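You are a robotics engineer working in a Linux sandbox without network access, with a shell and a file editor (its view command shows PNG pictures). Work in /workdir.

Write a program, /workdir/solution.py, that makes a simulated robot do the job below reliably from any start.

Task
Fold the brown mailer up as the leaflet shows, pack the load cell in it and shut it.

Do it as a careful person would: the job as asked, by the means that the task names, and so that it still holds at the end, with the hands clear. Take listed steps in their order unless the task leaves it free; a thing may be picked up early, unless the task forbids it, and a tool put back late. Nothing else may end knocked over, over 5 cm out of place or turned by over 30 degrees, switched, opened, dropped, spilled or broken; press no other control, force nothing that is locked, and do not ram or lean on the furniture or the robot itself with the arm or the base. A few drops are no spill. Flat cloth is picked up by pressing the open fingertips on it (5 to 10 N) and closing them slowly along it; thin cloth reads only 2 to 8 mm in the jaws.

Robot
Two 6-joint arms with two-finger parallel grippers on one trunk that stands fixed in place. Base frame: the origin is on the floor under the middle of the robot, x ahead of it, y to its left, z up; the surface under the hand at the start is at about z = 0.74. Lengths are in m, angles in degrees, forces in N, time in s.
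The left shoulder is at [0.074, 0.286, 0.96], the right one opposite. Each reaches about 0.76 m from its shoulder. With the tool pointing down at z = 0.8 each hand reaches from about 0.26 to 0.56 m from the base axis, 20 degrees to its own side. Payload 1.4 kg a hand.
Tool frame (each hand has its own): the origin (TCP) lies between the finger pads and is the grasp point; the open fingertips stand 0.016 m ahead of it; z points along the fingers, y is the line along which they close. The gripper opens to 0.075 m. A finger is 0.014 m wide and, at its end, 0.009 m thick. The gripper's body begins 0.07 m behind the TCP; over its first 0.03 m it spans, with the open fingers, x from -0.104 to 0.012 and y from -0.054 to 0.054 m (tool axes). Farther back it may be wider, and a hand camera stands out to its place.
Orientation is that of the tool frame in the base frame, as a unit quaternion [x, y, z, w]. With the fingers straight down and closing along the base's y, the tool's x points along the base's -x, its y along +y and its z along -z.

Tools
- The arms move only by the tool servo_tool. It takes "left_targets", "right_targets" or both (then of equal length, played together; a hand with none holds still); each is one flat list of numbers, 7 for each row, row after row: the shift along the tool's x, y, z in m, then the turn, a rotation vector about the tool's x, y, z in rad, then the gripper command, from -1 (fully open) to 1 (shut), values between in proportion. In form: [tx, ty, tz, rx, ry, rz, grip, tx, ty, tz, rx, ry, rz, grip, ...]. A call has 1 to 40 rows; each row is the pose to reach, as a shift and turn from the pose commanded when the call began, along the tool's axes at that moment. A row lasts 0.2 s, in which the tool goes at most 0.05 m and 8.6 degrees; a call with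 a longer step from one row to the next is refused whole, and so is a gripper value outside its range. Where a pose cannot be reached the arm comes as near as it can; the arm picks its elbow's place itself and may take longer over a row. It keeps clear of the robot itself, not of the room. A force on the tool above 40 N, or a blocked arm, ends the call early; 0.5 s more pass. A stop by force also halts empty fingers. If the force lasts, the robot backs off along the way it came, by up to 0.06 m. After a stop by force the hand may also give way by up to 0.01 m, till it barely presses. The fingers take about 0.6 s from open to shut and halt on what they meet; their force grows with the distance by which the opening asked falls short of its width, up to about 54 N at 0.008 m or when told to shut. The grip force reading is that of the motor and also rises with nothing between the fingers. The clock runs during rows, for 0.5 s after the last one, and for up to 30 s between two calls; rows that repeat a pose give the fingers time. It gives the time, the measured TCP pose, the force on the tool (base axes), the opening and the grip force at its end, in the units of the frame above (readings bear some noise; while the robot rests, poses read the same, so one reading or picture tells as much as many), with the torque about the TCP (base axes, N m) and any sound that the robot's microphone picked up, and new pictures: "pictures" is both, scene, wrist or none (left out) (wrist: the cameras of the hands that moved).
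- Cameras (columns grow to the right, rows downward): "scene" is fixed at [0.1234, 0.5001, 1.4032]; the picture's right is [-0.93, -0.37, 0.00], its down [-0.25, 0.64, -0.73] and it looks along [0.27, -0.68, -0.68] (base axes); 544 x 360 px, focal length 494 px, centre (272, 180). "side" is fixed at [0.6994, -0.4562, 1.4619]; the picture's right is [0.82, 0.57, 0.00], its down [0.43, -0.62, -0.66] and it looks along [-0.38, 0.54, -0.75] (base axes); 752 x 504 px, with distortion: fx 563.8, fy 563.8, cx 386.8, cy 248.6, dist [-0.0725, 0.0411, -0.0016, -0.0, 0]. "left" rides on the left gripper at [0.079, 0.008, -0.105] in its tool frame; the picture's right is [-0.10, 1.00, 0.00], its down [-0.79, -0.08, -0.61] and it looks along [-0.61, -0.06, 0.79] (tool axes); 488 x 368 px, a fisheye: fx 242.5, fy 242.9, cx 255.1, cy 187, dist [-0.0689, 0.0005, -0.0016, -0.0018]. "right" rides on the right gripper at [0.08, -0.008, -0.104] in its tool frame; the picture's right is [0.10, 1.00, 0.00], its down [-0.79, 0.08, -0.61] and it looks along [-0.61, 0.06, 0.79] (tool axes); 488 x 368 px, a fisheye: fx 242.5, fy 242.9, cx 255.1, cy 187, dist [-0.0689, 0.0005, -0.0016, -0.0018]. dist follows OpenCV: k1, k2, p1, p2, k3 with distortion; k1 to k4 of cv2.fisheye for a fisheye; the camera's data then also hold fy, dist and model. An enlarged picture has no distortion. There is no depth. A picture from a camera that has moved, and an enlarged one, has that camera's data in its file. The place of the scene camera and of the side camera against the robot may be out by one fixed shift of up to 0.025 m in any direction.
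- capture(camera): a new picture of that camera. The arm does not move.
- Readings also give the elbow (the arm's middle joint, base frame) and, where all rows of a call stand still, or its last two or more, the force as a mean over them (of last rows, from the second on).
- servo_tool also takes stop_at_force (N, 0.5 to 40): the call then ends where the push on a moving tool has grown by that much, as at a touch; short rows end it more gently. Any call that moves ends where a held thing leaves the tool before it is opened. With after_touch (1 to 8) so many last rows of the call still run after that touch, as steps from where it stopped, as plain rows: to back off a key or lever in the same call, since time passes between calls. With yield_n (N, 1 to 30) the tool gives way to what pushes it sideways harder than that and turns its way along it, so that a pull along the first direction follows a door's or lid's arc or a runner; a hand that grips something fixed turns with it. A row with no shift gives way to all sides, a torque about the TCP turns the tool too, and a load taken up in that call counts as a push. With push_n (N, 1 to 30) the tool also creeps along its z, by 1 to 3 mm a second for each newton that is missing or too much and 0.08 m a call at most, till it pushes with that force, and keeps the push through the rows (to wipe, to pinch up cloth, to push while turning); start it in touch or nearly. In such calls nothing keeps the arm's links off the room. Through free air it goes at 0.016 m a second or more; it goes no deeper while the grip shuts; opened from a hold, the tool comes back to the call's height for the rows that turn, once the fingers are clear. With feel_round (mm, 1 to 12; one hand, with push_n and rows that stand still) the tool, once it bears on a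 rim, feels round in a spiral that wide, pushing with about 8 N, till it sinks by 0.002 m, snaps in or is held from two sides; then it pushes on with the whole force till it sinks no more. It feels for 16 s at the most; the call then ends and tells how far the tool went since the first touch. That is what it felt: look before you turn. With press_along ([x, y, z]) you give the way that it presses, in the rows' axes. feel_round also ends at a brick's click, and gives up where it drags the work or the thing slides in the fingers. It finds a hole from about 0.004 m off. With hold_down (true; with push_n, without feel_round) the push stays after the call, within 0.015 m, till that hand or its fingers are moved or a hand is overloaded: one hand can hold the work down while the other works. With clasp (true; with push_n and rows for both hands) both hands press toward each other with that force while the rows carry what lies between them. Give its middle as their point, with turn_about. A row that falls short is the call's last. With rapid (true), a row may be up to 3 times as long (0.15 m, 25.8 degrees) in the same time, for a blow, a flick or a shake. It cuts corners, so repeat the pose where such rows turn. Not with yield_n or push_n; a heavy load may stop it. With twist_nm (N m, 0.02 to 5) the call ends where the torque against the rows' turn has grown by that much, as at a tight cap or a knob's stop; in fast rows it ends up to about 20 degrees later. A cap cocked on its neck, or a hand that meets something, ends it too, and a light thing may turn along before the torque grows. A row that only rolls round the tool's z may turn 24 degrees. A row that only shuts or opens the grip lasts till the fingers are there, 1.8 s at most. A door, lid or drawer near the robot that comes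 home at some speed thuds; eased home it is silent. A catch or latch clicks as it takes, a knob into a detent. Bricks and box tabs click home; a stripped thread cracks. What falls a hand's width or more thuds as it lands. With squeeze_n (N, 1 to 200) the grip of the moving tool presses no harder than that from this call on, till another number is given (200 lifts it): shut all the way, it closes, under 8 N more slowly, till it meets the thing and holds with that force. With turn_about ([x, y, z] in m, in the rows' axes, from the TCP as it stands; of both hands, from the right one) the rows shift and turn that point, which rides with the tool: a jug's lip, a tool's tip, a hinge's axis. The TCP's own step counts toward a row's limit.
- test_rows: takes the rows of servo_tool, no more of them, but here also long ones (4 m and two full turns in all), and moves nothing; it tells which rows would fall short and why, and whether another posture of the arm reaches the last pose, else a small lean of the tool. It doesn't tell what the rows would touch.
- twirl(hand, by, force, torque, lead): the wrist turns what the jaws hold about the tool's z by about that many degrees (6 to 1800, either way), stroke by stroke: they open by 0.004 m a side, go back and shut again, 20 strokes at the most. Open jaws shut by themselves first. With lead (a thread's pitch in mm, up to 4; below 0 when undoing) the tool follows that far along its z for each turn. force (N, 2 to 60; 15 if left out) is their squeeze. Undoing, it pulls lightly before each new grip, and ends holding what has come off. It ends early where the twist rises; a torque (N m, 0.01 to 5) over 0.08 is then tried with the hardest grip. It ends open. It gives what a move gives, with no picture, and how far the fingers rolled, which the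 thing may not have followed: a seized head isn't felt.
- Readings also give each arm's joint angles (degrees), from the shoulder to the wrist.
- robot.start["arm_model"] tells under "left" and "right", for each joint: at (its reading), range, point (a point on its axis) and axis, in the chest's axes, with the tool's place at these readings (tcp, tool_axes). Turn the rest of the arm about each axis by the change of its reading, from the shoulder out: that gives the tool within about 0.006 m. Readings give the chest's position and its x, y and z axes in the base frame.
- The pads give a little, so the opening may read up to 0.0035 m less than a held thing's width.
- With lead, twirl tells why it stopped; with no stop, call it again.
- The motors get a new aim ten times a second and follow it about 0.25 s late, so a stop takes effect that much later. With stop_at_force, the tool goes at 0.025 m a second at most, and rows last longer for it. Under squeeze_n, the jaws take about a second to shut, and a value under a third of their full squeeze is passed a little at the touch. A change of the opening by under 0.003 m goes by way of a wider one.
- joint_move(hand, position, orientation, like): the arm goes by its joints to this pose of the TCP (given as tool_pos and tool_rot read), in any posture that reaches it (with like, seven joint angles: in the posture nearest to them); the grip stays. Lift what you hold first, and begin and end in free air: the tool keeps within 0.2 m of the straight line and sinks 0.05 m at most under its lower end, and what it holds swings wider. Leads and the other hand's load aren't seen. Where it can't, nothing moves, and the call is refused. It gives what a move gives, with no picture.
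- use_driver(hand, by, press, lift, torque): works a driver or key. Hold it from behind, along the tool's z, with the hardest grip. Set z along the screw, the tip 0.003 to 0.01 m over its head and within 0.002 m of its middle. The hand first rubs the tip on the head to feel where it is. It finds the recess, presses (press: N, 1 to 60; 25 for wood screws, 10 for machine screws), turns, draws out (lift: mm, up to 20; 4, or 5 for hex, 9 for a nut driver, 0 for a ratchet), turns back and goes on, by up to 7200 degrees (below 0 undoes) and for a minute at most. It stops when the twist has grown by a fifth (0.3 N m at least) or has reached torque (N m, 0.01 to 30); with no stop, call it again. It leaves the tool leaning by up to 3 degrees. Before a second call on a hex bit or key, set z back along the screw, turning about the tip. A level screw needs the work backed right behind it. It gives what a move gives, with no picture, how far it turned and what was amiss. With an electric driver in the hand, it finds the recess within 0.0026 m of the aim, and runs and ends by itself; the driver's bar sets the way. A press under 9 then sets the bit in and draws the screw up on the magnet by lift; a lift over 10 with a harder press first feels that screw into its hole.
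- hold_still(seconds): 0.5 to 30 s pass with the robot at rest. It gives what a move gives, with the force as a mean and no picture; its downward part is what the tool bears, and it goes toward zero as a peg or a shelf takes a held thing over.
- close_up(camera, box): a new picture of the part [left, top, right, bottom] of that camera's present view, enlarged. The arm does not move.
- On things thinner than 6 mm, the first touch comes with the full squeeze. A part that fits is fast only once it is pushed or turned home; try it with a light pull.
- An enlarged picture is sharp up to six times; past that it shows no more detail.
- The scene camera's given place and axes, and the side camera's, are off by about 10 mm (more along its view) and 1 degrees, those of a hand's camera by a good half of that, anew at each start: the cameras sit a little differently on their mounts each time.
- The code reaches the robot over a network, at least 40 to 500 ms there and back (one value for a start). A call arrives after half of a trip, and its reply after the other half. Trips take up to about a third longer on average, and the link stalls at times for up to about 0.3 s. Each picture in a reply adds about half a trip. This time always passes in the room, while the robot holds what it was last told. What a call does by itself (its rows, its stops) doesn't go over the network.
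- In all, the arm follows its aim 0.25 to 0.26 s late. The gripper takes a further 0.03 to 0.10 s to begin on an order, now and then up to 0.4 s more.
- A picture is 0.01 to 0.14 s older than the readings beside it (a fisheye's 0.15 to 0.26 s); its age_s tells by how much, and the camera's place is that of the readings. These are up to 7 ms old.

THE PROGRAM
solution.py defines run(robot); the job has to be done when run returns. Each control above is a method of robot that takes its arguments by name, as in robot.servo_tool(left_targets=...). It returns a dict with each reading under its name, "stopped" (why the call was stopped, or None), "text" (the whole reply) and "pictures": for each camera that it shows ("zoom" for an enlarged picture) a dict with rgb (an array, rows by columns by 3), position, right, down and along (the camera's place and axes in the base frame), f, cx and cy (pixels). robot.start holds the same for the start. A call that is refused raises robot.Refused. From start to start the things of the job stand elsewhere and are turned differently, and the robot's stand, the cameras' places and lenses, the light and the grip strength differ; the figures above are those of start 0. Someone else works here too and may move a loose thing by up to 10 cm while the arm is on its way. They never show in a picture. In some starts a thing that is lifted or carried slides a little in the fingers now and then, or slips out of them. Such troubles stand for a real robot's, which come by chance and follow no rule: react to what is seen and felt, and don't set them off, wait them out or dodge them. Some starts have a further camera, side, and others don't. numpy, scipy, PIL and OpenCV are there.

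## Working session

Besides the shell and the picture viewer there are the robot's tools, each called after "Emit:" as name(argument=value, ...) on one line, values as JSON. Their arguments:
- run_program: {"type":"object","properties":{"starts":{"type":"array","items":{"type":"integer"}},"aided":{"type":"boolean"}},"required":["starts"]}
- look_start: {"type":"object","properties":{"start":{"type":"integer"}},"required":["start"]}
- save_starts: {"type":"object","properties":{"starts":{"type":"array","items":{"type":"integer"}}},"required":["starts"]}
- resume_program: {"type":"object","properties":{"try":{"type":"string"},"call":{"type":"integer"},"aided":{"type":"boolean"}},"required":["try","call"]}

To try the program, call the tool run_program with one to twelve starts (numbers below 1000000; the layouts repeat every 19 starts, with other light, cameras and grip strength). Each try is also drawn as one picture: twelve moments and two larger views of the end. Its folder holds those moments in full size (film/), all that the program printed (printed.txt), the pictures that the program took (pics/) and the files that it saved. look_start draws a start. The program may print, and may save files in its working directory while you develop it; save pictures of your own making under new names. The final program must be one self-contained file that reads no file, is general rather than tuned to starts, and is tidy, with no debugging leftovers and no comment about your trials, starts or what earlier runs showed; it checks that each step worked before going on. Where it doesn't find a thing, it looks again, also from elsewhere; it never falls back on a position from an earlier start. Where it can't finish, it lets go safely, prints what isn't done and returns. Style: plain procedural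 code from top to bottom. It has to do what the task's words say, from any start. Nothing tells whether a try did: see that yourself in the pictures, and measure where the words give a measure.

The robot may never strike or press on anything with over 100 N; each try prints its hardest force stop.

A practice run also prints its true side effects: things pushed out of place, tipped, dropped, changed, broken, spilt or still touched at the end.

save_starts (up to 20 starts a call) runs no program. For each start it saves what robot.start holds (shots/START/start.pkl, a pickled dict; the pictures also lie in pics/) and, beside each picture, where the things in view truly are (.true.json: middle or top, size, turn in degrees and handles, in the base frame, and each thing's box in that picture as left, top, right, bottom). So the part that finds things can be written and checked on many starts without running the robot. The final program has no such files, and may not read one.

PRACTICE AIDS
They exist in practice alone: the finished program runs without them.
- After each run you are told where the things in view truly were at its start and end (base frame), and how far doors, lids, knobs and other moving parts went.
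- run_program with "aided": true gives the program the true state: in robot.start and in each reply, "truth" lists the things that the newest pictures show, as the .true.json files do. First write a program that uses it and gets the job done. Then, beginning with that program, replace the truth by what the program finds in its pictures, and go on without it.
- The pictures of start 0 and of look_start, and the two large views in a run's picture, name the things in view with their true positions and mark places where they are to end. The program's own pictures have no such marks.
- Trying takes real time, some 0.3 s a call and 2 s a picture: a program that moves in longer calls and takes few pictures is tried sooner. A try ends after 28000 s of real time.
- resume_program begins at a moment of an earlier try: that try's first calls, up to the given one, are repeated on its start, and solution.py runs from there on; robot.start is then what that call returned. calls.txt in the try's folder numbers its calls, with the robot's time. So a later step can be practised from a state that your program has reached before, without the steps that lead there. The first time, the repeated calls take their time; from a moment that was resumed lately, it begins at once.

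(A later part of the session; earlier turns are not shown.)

View /workdir/pics/all_scene.png

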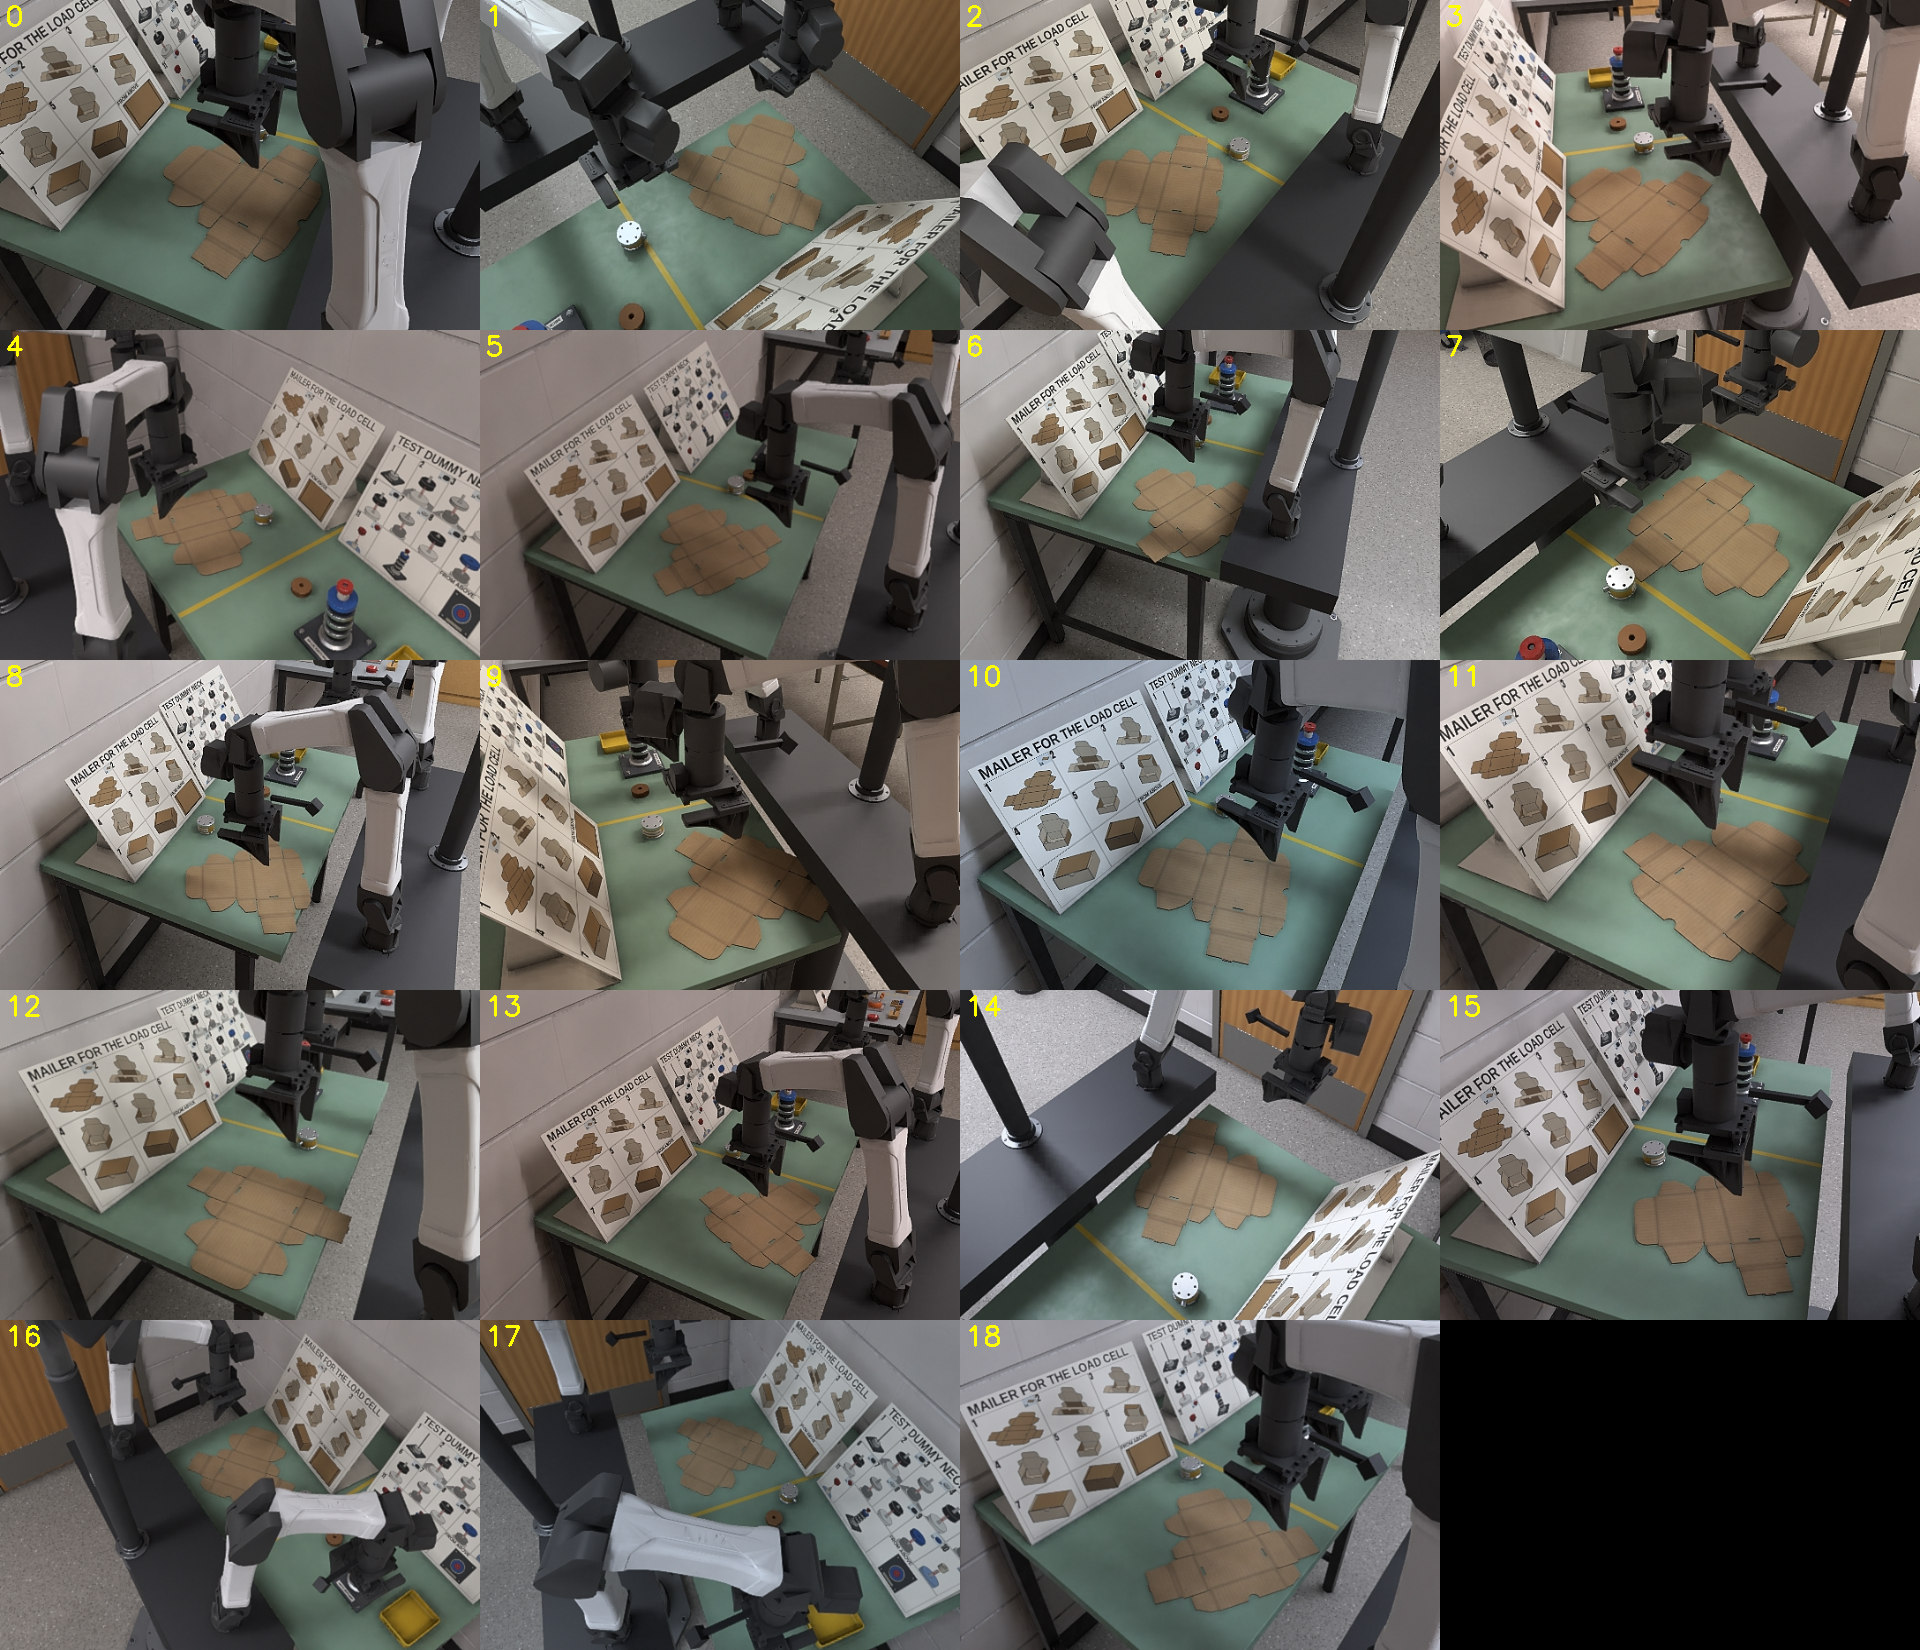

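View /workdir/pics/all_left.png

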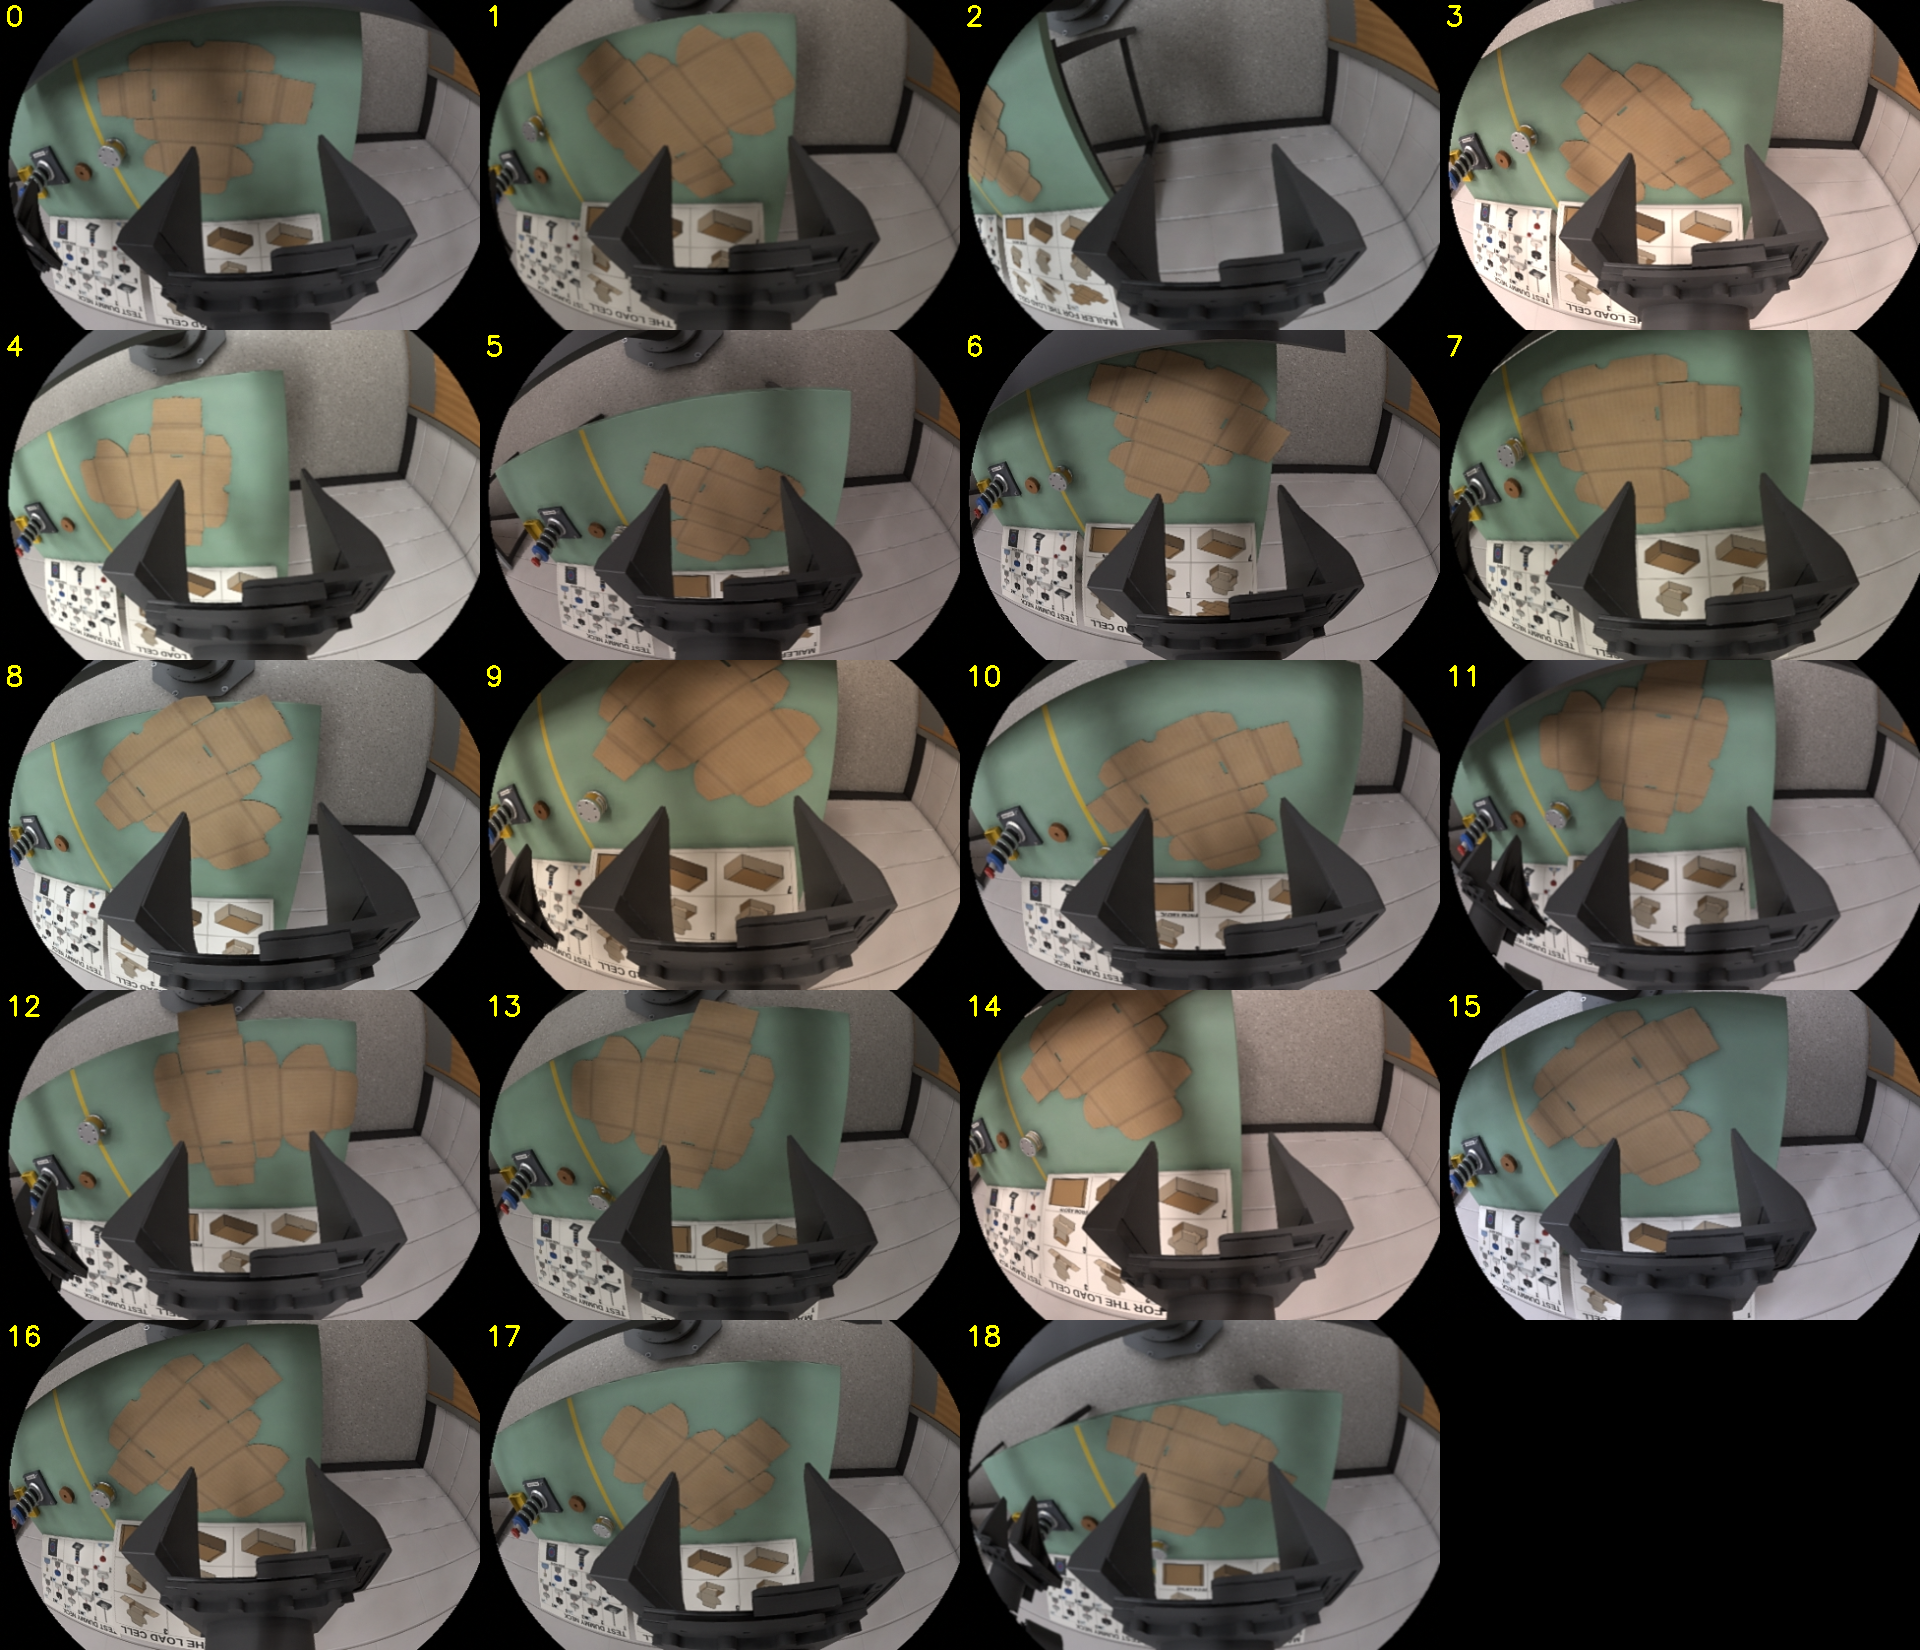

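View /workdir/pics/all_side.png

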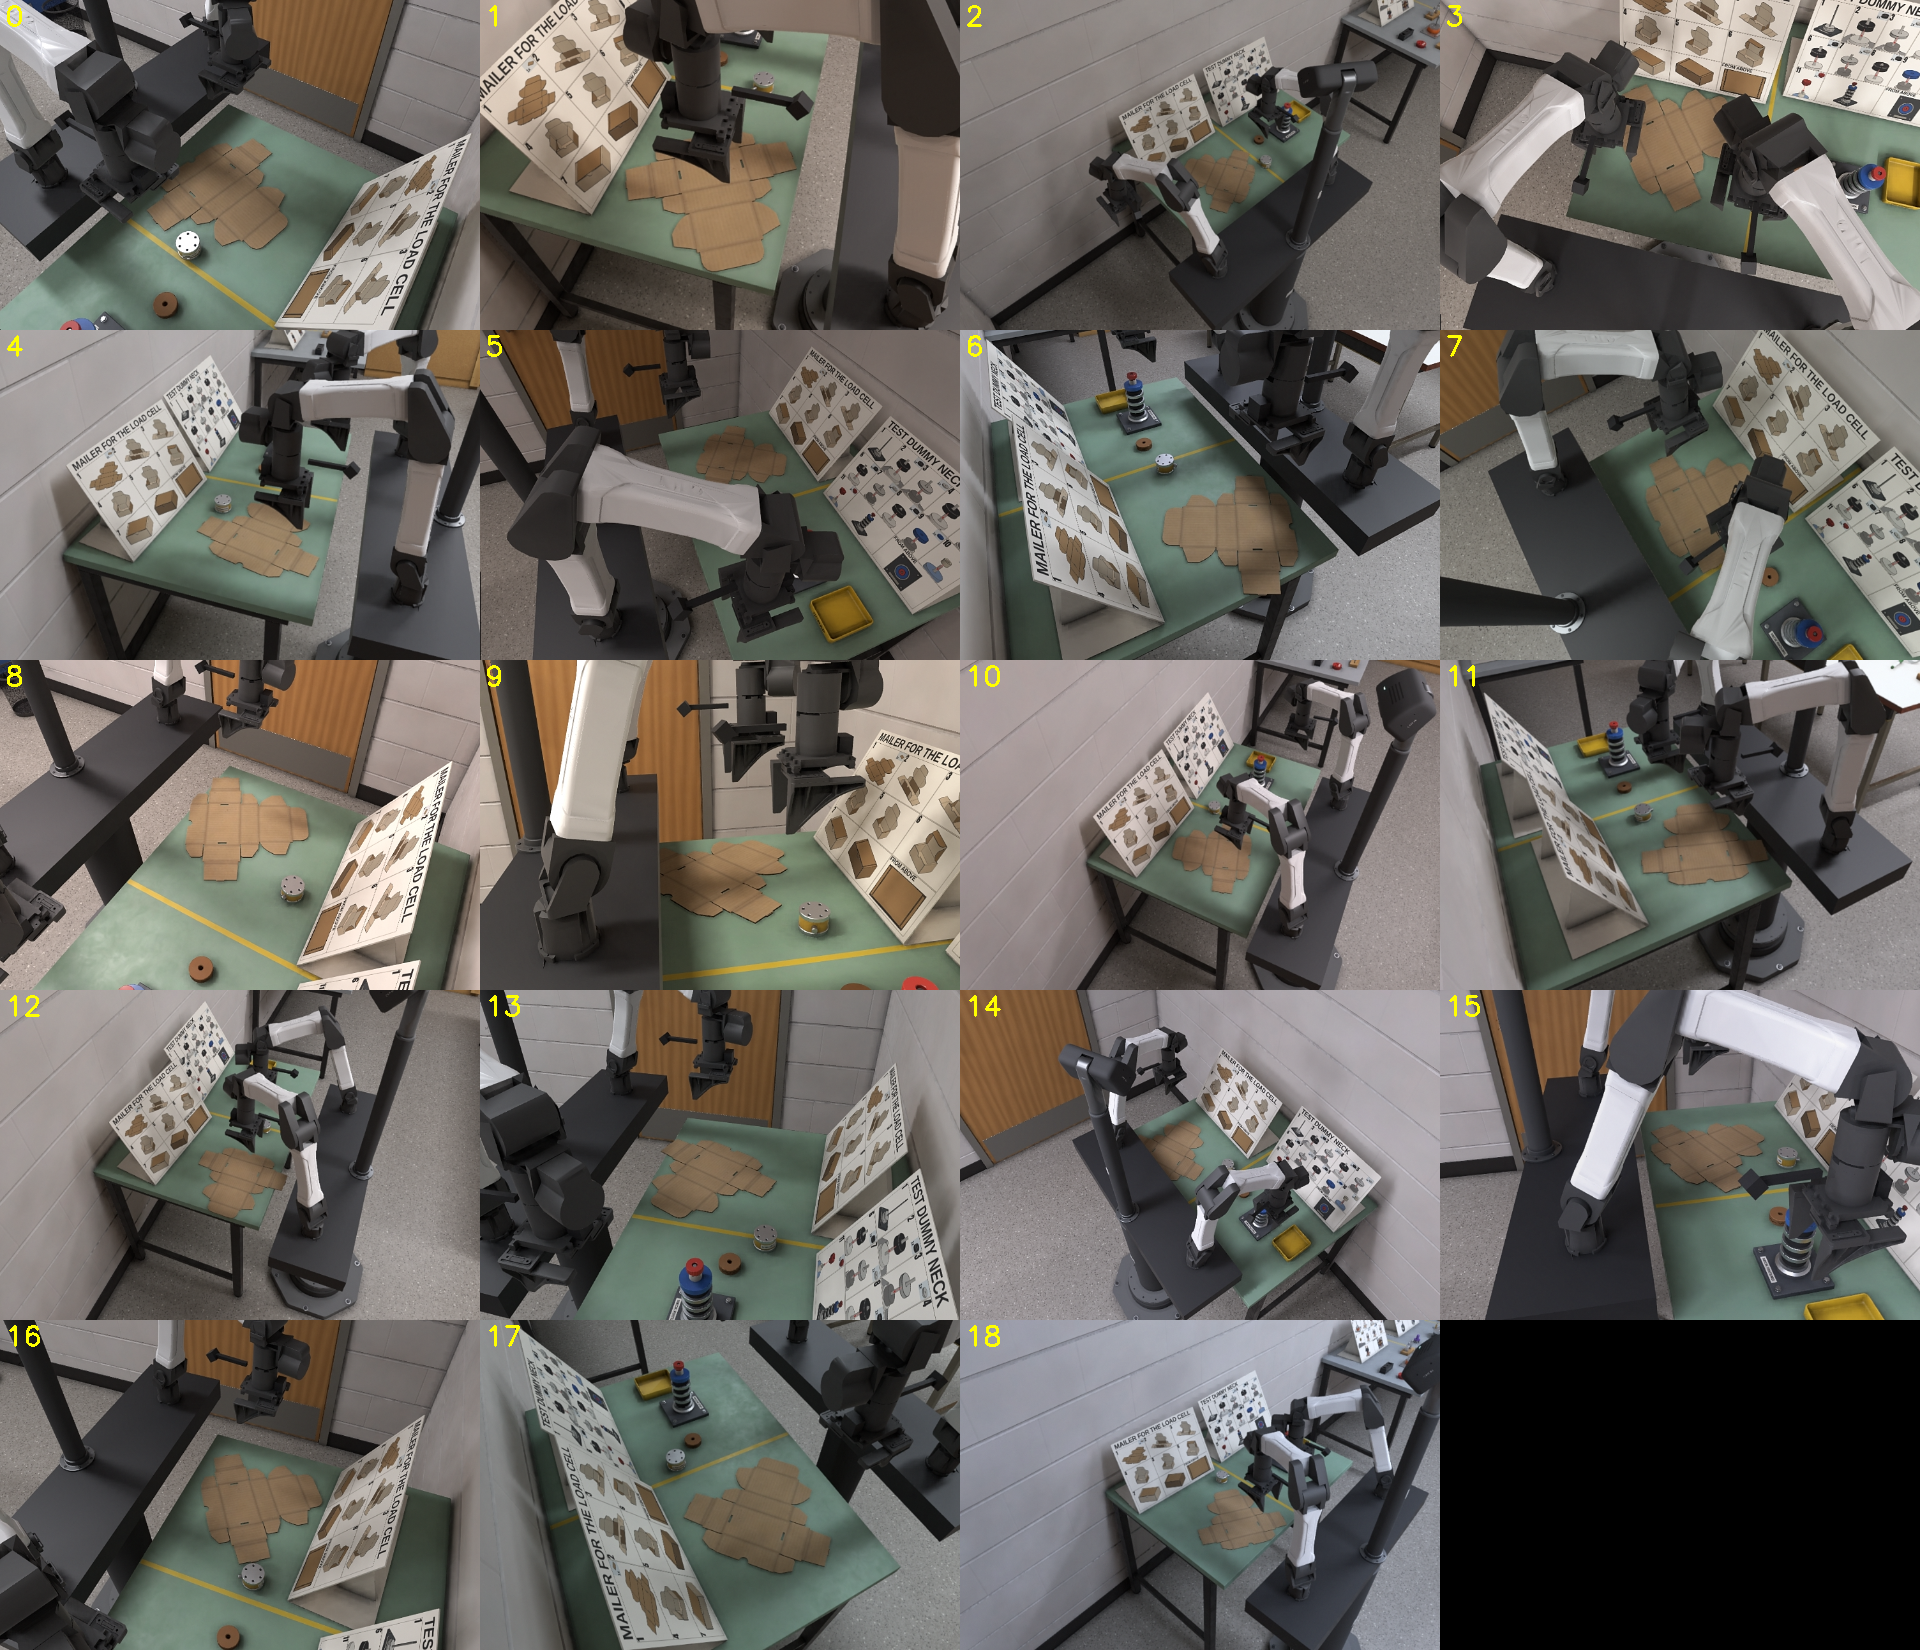

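```bash
cd /workdir; python3 - <<'E'
import json,glob,pickle
for s in range(19):
    th={}
    for f in glob.glob(f'shots/{s}/pics/*.true.json'):
        for t in json.load(open(f))['things']: th[t['name']]=t
    d=pickle.load(open(f'shots/{s}/start.pkl','rb'))
    m=th.get('brown mailer');l=th.get('load cell');c=th.get('cracked rubber');r=th.get('red cable nut')
    print(s,m['centre'],m['yaw'],m['size'],'| cell',l['centre'],l['yaw'],l['size'],'| cr',c and c['centre'],c and c['yaw'],r and r['centre'],'L',d['left_tool_pos'],'R',d['right_tool_pos'],d['chest position'])
names=set()
for f in glob.glob(f'shots/*/pics/*.true.json'):
    for t in json.load(open(f))['things']: names.add(t['name'])
print(sorted(names))
E
cat > solution.py <<'E'
import numpy as np
def run(robot):
    r=robot.close_up(camera='scene',box=[0,20,250,230])
    r=robot.close_up(camera='scene',box=[10,70,110,160])
    r=robot.close_up(camera='scene',box=[70,50,170,140])
    r=robot.close_up(camera='scene',box=[130,30,230,120])
    r=robot.close_up(camera='scene',box=[50,130,150,220])
    r=robot.close_up(camera='scene',box=[110,100,210,190])
    r=robot.close_up(camera='scene',box=[160,70,260,160])
    r=robot.close_up(camera='scene',box=[80,190,180,280])
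    r=robot.close_up(camera='scene',box=[140,150,240,240])
    r=robot.close_up(camera='scene',box=[190,150,390,350])
    print(r['text'])
    print({k:v for k,v in r['pictures']['zoom'].items() if k!='rgb'}, r['pictures']['zoom']['rgb'].shape)
E
```

```text
0 [0.294, -0.034, 0.741] -102.0 [0.146, 0.088, 0.003] | cell [0.368, -0.214, 0.758] 69.0 [0.052, 0.06, 0.036] | cr [0.415, -0.337, 0.748] -90.0 [0.385, -0.477, 0.897] L [0.2696, 0.048, 0.9732] R [0.2912, -0.2664, 0.9525] [0.0001, 0.0, 0.9601]
1 [0.427, 0.062, 0.741] 29.0 [0.146, 0.088, 0.003] | cell [0.379, -0.207, 0.758] -39.0 [0.052, 0.06, 0.036] | cr [0.515, -0.287, 0.748] -90.0 None L [0.3506, 0.1833, 0.9527] R [0.3575, -0.1666, 0.9514] [0.0001, 0.0002, 0.9601]
2 [0.384, -0.075, 0.741] -61.0 [0.146, 0.088, 0.003] | cell [0.345, -0.251, 0.758] -69.0 [0.052, 0.06, 0.036] | cr [0.465, -0.337, 0.748] -90.0 [0.435, -0.477, 0.897] L [0.3845, 0.4346, 0.9451] R [0.3153, -0.2372, 0.9782] [0.0, 0.0001, 0.96]
3 [0.433, 0.135, 0.741] -142.0 [0.146, 0.088, 0.003] | cell [0.408, -0.113, 0.758] 3.0 [0.052, 0.06, 0.036] | cr None None None L [0.3346, 0.2043, 0.9518] R [0.2657, -0.0723, 1.0161] [-0.0001, -0.0001, 0.9599]
4 [0.444, 0.128, 0.741] 168.0 [0.146, 0.088, 0.003] | cell [0.586, 0.002, 0.758] -176.0 [0.052, 0.06, 0.036] | cr None None None L [0.3041, 0.2534, 0.9868] R [0.2589, -0.0806, 0.9979] [-0.0, 0.0001, 0.9601]
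5 [0.508, 0.215, 0.741] -124.0 [0.146, 0.088, 0.003] | cell [0.585, -0.058, 0.758] -114.0 [0.052, 0.06, 0.036] | cr None None [0.535, -0.277, 0.897] L [0.3224, 0.2271, 0.9767] R [0.2977, -0.4042, 0.9499] [0.0, -0.0, 0.9601]
6 [0.283, 0.232, 0.741] -118.0 [0.146, 0.088, 0.003] | cell [0.393, -0.057, 0.758] 55.0 [0.052, 0.06, 0.036] | cr None None [0.385, -0.327, 0.897] L [0.2757, 0.2824, 1.0094] R [0.3145, -0.3553, 0.9474] [0.0001, 0.0001, 0.9601]
7 [0.331, 0.088, 0.741] -96.0 [0.146, 0.088, 0.003] | cell [0.33, -0.127, 0.758] 154.0 [0.052, 0.06, 0.036] | cr [0.415, -0.187, 0.748] -90.0 None L [0.3384, 0.205, 0.9509] R [0.3209, -0.0897, 0.9505] [0.0, -0.0, 0.96]
8 [0.351, 0.118, 0.741] -61.0 [0.146, 0.088, 0.003] | cell [0.596, 0.008, 0.758] 162.0 [0.052, 0.06, 0.036] | cr None None [0.485, -0.377, 0.897] L [0.311, 0.2441, 0.9519] R [0.2904, -0.4144, 0.9704] [-0.0002, -0.0002, 0.9602]
9 [0.247, 0.026, 0.741] -53.0 [0.146, 0.088, 0.003] | cell [0.415, -0.17, 0.758] 161.0 [0.052, 0.06, 0.036] | cr None None None L [0.3219, 0.0903, 0.9518] R [0.3523, -0.1764, 0.9515] [-0.0001, 0.0001, 0.9602]
10 [0.4, 0.043, 0.741] -73.0 [0.146, 0.088, 0.003] | cell [0.547, -0.141, 0.758] 27.0 [0.052, 0.06, 0.036] | cr None None [0.435, -0.377, 0.897] L [0.3179, 0.106, 0.9518] R [0.2618, -0.466, 0.9882] [0.0001, 0.0, 0.9601]
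11 [0.316, 0.095, 0.741] 161.0 [0.146, 0.088, 0.003] | cell [0.406, -0.132, 0.758] 93.0 [0.052, 0.06, 0.036] | cr None None None L [0.288, 0.1673, 0.981] R [0.3219, -0.085, 0.9513] [0.0002, -0.0, 0.96]
12 [0.39, 0.06, 0.741] -1.0 [0.146, 0.088, 0.003] | cell [0.379, -0.176, 0.758] -19.0 [0.052, 0.06, 0.036] | cr [0.515, -0.287, 0.748] -90.0 None L [0.3182, 0.1, 0.9729] R [0.3585, -0.1634, 0.9515] [-0.0001, -0.0, 0.96]
13 [0.402, 0.144, 0.741] 158.0 [0.146, 0.088, 0.003] | cell [0.577, -0.107, 0.758] 45.0 [0.052, 0.06, 0.036] | cr None None [0.485, -0.327, 0.897] L [0.3456, 0.1937, 0.9518] R [0.2877, -0.4254, 0.9745] [0.0, 0.0001, 0.96]
14 [0.245, 0.207, 0.741] -67.0 [0.146, 0.088, 0.003] | cell [0.437, -0.001, 0.758] -148.0 [0.052, 0.06, 0.036] | cr None None [0.385, -0.277, 0.897] L [0.355, 0.3993, 0.951] R [0.3152, -0.3503, 0.9468] [0.0, 0.0001, 0.9598]
15 [0.331, 0.099, 0.741] -65.0 [0.146, 0.088, 0.003] | cell [0.564, 0.011, 0.758] -112.0 [0.052, 0.06, 0.036] | cr None None [0.435, -0.327, 0.897] L [0.3331, 0.215, 0.9512] R [0.3656, -0.4671, 0.9494] [0.0001, 0.0, 0.9601]
16 [0.356, 0.103, 0.741] -56.0 [0.146, 0.088, 0.003] | cell [0.463, -0.094, 0.758] 109.0 [0.052, 0.06, 0.036] | cr None None [0.435, -0.377, 0.897] L [0.3257, 0.2227, 0.9514] R [0.2815, -0.4326, 0.9886] [-0.0001, 0.0002, 0.9598]
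17 [0.491, 0.187, 0.741] 132.0 [0.146, 0.088, 0.003] | cell [0.59, -0.086, 0.758] -166.0 [0.052, 0.06, 0.036] | cr None None [0.485, -0.277, 0.897] L [0.301, 0.256, 0.9979] R [0.2936, -0.4154, 0.9499] [-0.0001, 0.0, 0.9601]
18 [0.419, 0.126, 0.741] -120.0 [0.146, 0.088, 0.003] | cell [0.665, -0.032, 0.758] 155.0 [0.052, 0.06, 0.036] | cr None None [0.535, -0.327, 0.897] L [0.2914, 0.163, 0.9901] R [0.3204, -0.0916, 0.9519] [0.0001, -0.0, 0.9599]
['blue head plate', 'brown mailer', 'brown mailer back wall', 'brown mailer front wall', 'brown mailer inside', 'brown mailer left back ear', 'brown mailer left front ear', 'brown mailer left inner wall', 'brown mailer left lid wing', 'brown mailer left outer wall', 'brown mailer left wall top', 'brown mailer lid', 'brown mailer right back ear', 'brown mailer right front ear', 'brown mailer right inner wall', 'brown mailer right lid wing', 'brown mailer right outer wall', 'brown mailer right wall top', 'brown mailer tuck flap', 'cable bushing', 'cracked rubber', 'load cell', 'neck disc', 'red cable nut', 'rubber', 'scrap tray']
```

Emit:
run_program(starts=[10], aided=true)

```text
start 10: the program ran to its end; ended at 2 s after 10 calls; force stops 0; side effects: none; picture: runs/002_start10/film.png
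truly, at the start (base frame, m): brown mailer middle [0.4, 0.043, 0.741], turned -73.0 degrees; load cell middle [0.547, -0.141, 0.758], turned 27.0 degrees; brown mailer inside top [0.404, 0.044, 0.743], turned -73.0 degrees; brown mailer left front ear middle [0.31, 0.108, 0.741], turned to -0.0 degrees (shut 90.0, open 0.0); red cable nut middle [0.435, -0.377, 0.897], turned -90.0 degrees; brown mailer left outer wall middle [0.371, 0.137, 0.741], turned to -0.0 degrees (shut 90.0, open 0.0); cable bushing middle [0.435, -0.377, 0.881], turned -90.0 degrees; brown mailer left wall top middle [0.363, 0.163, 0.741], turned to -0.0 degrees (shut 90.0, open 0.0); brown mailer front wall middle [0.335, 0.023, 0.741], turned to 0.0 degrees (shut 90.0, open 0.0); blue head plate middle [0.435, -0.377, 0.869], turned -90.0 degrees; brown mailer left inner wall middle [0.355, 0.189, 0.741], turned to -0.0 degrees (shut 90.0, open 0.0); rubber middle [0.435, -0.377, 0.855], turned -90.0 degrees; neck disc middle [0.435, -0.377, 0.842], turned -90.0 degrees; brown mailer left back ear middle [0.438, 0.148, 0.741], turned to 0.0 degrees (shut 90.0, open 0.0); rubber middle [0.435, -0.377, 0.83], turned -90.0 degrees; brown mailer back wall middle [0.466, 0.064, 0.741], turned to -0.0 degrees (shut 90.0, open 0.0)
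truly, at the end (base frame, m): brown mailer middle [0.4, 0.043, 0.741], turned -73.0 degrees; load cell middle [0.547, -0.141, 0.758], turned 27.0 degrees; brown mailer inside top [0.404, 0.044, 0.743], turned -73.0 degrees; brown mailer left front ear middle [0.31, 0.108, 0.741], turned to -0.0 degrees (shut 90.0, open 0.0); red cable nut middle [0.435, -0.377, 0.897], turned -90.0 degrees; brown mailer left outer wall middle [0.371, 0.137, 0.741], turned to -0.0 degrees (shut 90.0, open 0.0); cable bushing middle [0.435, -0.377, 0.881], turned -90.0 degrees; brown mailer left wall top middle [0.363, 0.163, 0.741], turned to -0.0 degrees (shut 90.0, open 0.0); brown mailer front wall middle [0.335, 0.023, 0.741], turned to 0.0 degrees (shut 90.0, open 0.0); blue head plate middle [0.435, -0.377, 0.869], turned -90.0 degrees; brown mailer left inner wall middle [0.355, 0.189, 0.741], turned to -0.0 degrees (shut 90.0, open 0.0); rubber middle [0.435, -0.377, 0.855], turned -90.0 degrees; neck disc middle [0.435, -0.377, 0.842], turned -90.0 degrees; brown mailer left back ear middle [0.438, 0.148, 0.741], turned to 0.0 degrees (shut 90.0, open 0.0); rubber middle [0.435, -0.377, 0.83], turned -90.0 degrees; neck disc middle [0.435, -0.377, 0.817], turned -90.0 degrees
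truly, parts that move: brown mailer left front ear turns from 90 (shut) to 0 (open) degrees: -0 at the start, -0 to -0 on the way, -0 at the end; brown mailer left outer wall turns from 90 (shut) to 0 (open) degrees: -0 at the start, -0 to -0 on the way, -0 at the end; brown mailer left wall top turns from 90 (shut) to 0 (open) degrees: -0 at the start, -0 to -0 on the way, -0 at the end; brown mailer front wall turns from 90 (shut) to 0 (open) degrees: 0 at the start, 0 to 0 on the way, 0 at the end; brown mailer left inner wall turns from 90 (shut) to 0 (open) degrees: -0 at the start, -0 to -0 on the way, -0 at the end; brown mailer left back ear turns from 90 (shut) to 0 (open) degrees: 0 at the start, 0 to 0 on the way, 0 at the end; brown mailer back wall turns from 90 (shut) to 0 (open) degrees: -0 at the start, -0 to -0 on the way, -0 at the end
1.80 times; it has an f, cx and cy of its own
{'position': array([0.1743, 0.5807, 1.3819]), 'right': array([-0.8547, -0.5192,  0.    ]), 'down': array([-0.33  ,  0.5433, -0.772 ]), 'along': array([ 0.4008, -0.6598, -0.6357]), 'f': 800.8, 'cx': 239.6, 'cy': 54.0, 'age_s': 0.044} (360, 544, 3)
```

```bash
cd /workdir; ls -R runs/002_start10; python3 - <<'E'
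import cv2,glob,numpy as np
fs=sorted(glob.glob('runs/002_start10/pics/*zoom*.png'))
ims=[cv2.imread(f) for f in fs]
print([i.shape for i in ims])
ims=ims[:9]
cv2.imwrite('pics/leaf.png',np.vstack([np.hstack(ims[i:i+3]) for i in range(0,9,3)]))
E
```

```text
runs/002_start10:
calls.txt
film
film.png
pics
printed.txt
solution.py

runs/002_start10/film:
00_0s.png
01_0s.png
02_0s.png
03_0s.png
04_0s.png
05_0s.png
06_2s.png
07_2s.png
08_2s.png
09_2s.png
10_2s.png
11_2s.png

runs/002_start10/pics:
000_left.json
000_left.png
000_right.json
000_right.png
000_scene.json
000_scene.png
000_side.json
000_side.png
001_zoom.json
001_zoom.png
002_zoom.json
002_zoom.png
003_zoom.json
003_zoom.png
004_zoom.json
004_zoom.png
005_zoom.json
005_zoom.png
006_zoom.json
006_zoom.png
007_zoom.json
007_zoom.png
008_zoom.json
008_zoom.png
009_zoom.json
009_zoom.png
010_zoom.json
010_zoom.png
[(360, 544, 3), (360, 544, 3), (360, 544, 3), (360, 544, 3), (360, 544, 3), (360, 544, 3), (360, 544, 3), (360, 544, 3), (360, 544, 3), (360, 544, 3)]
```

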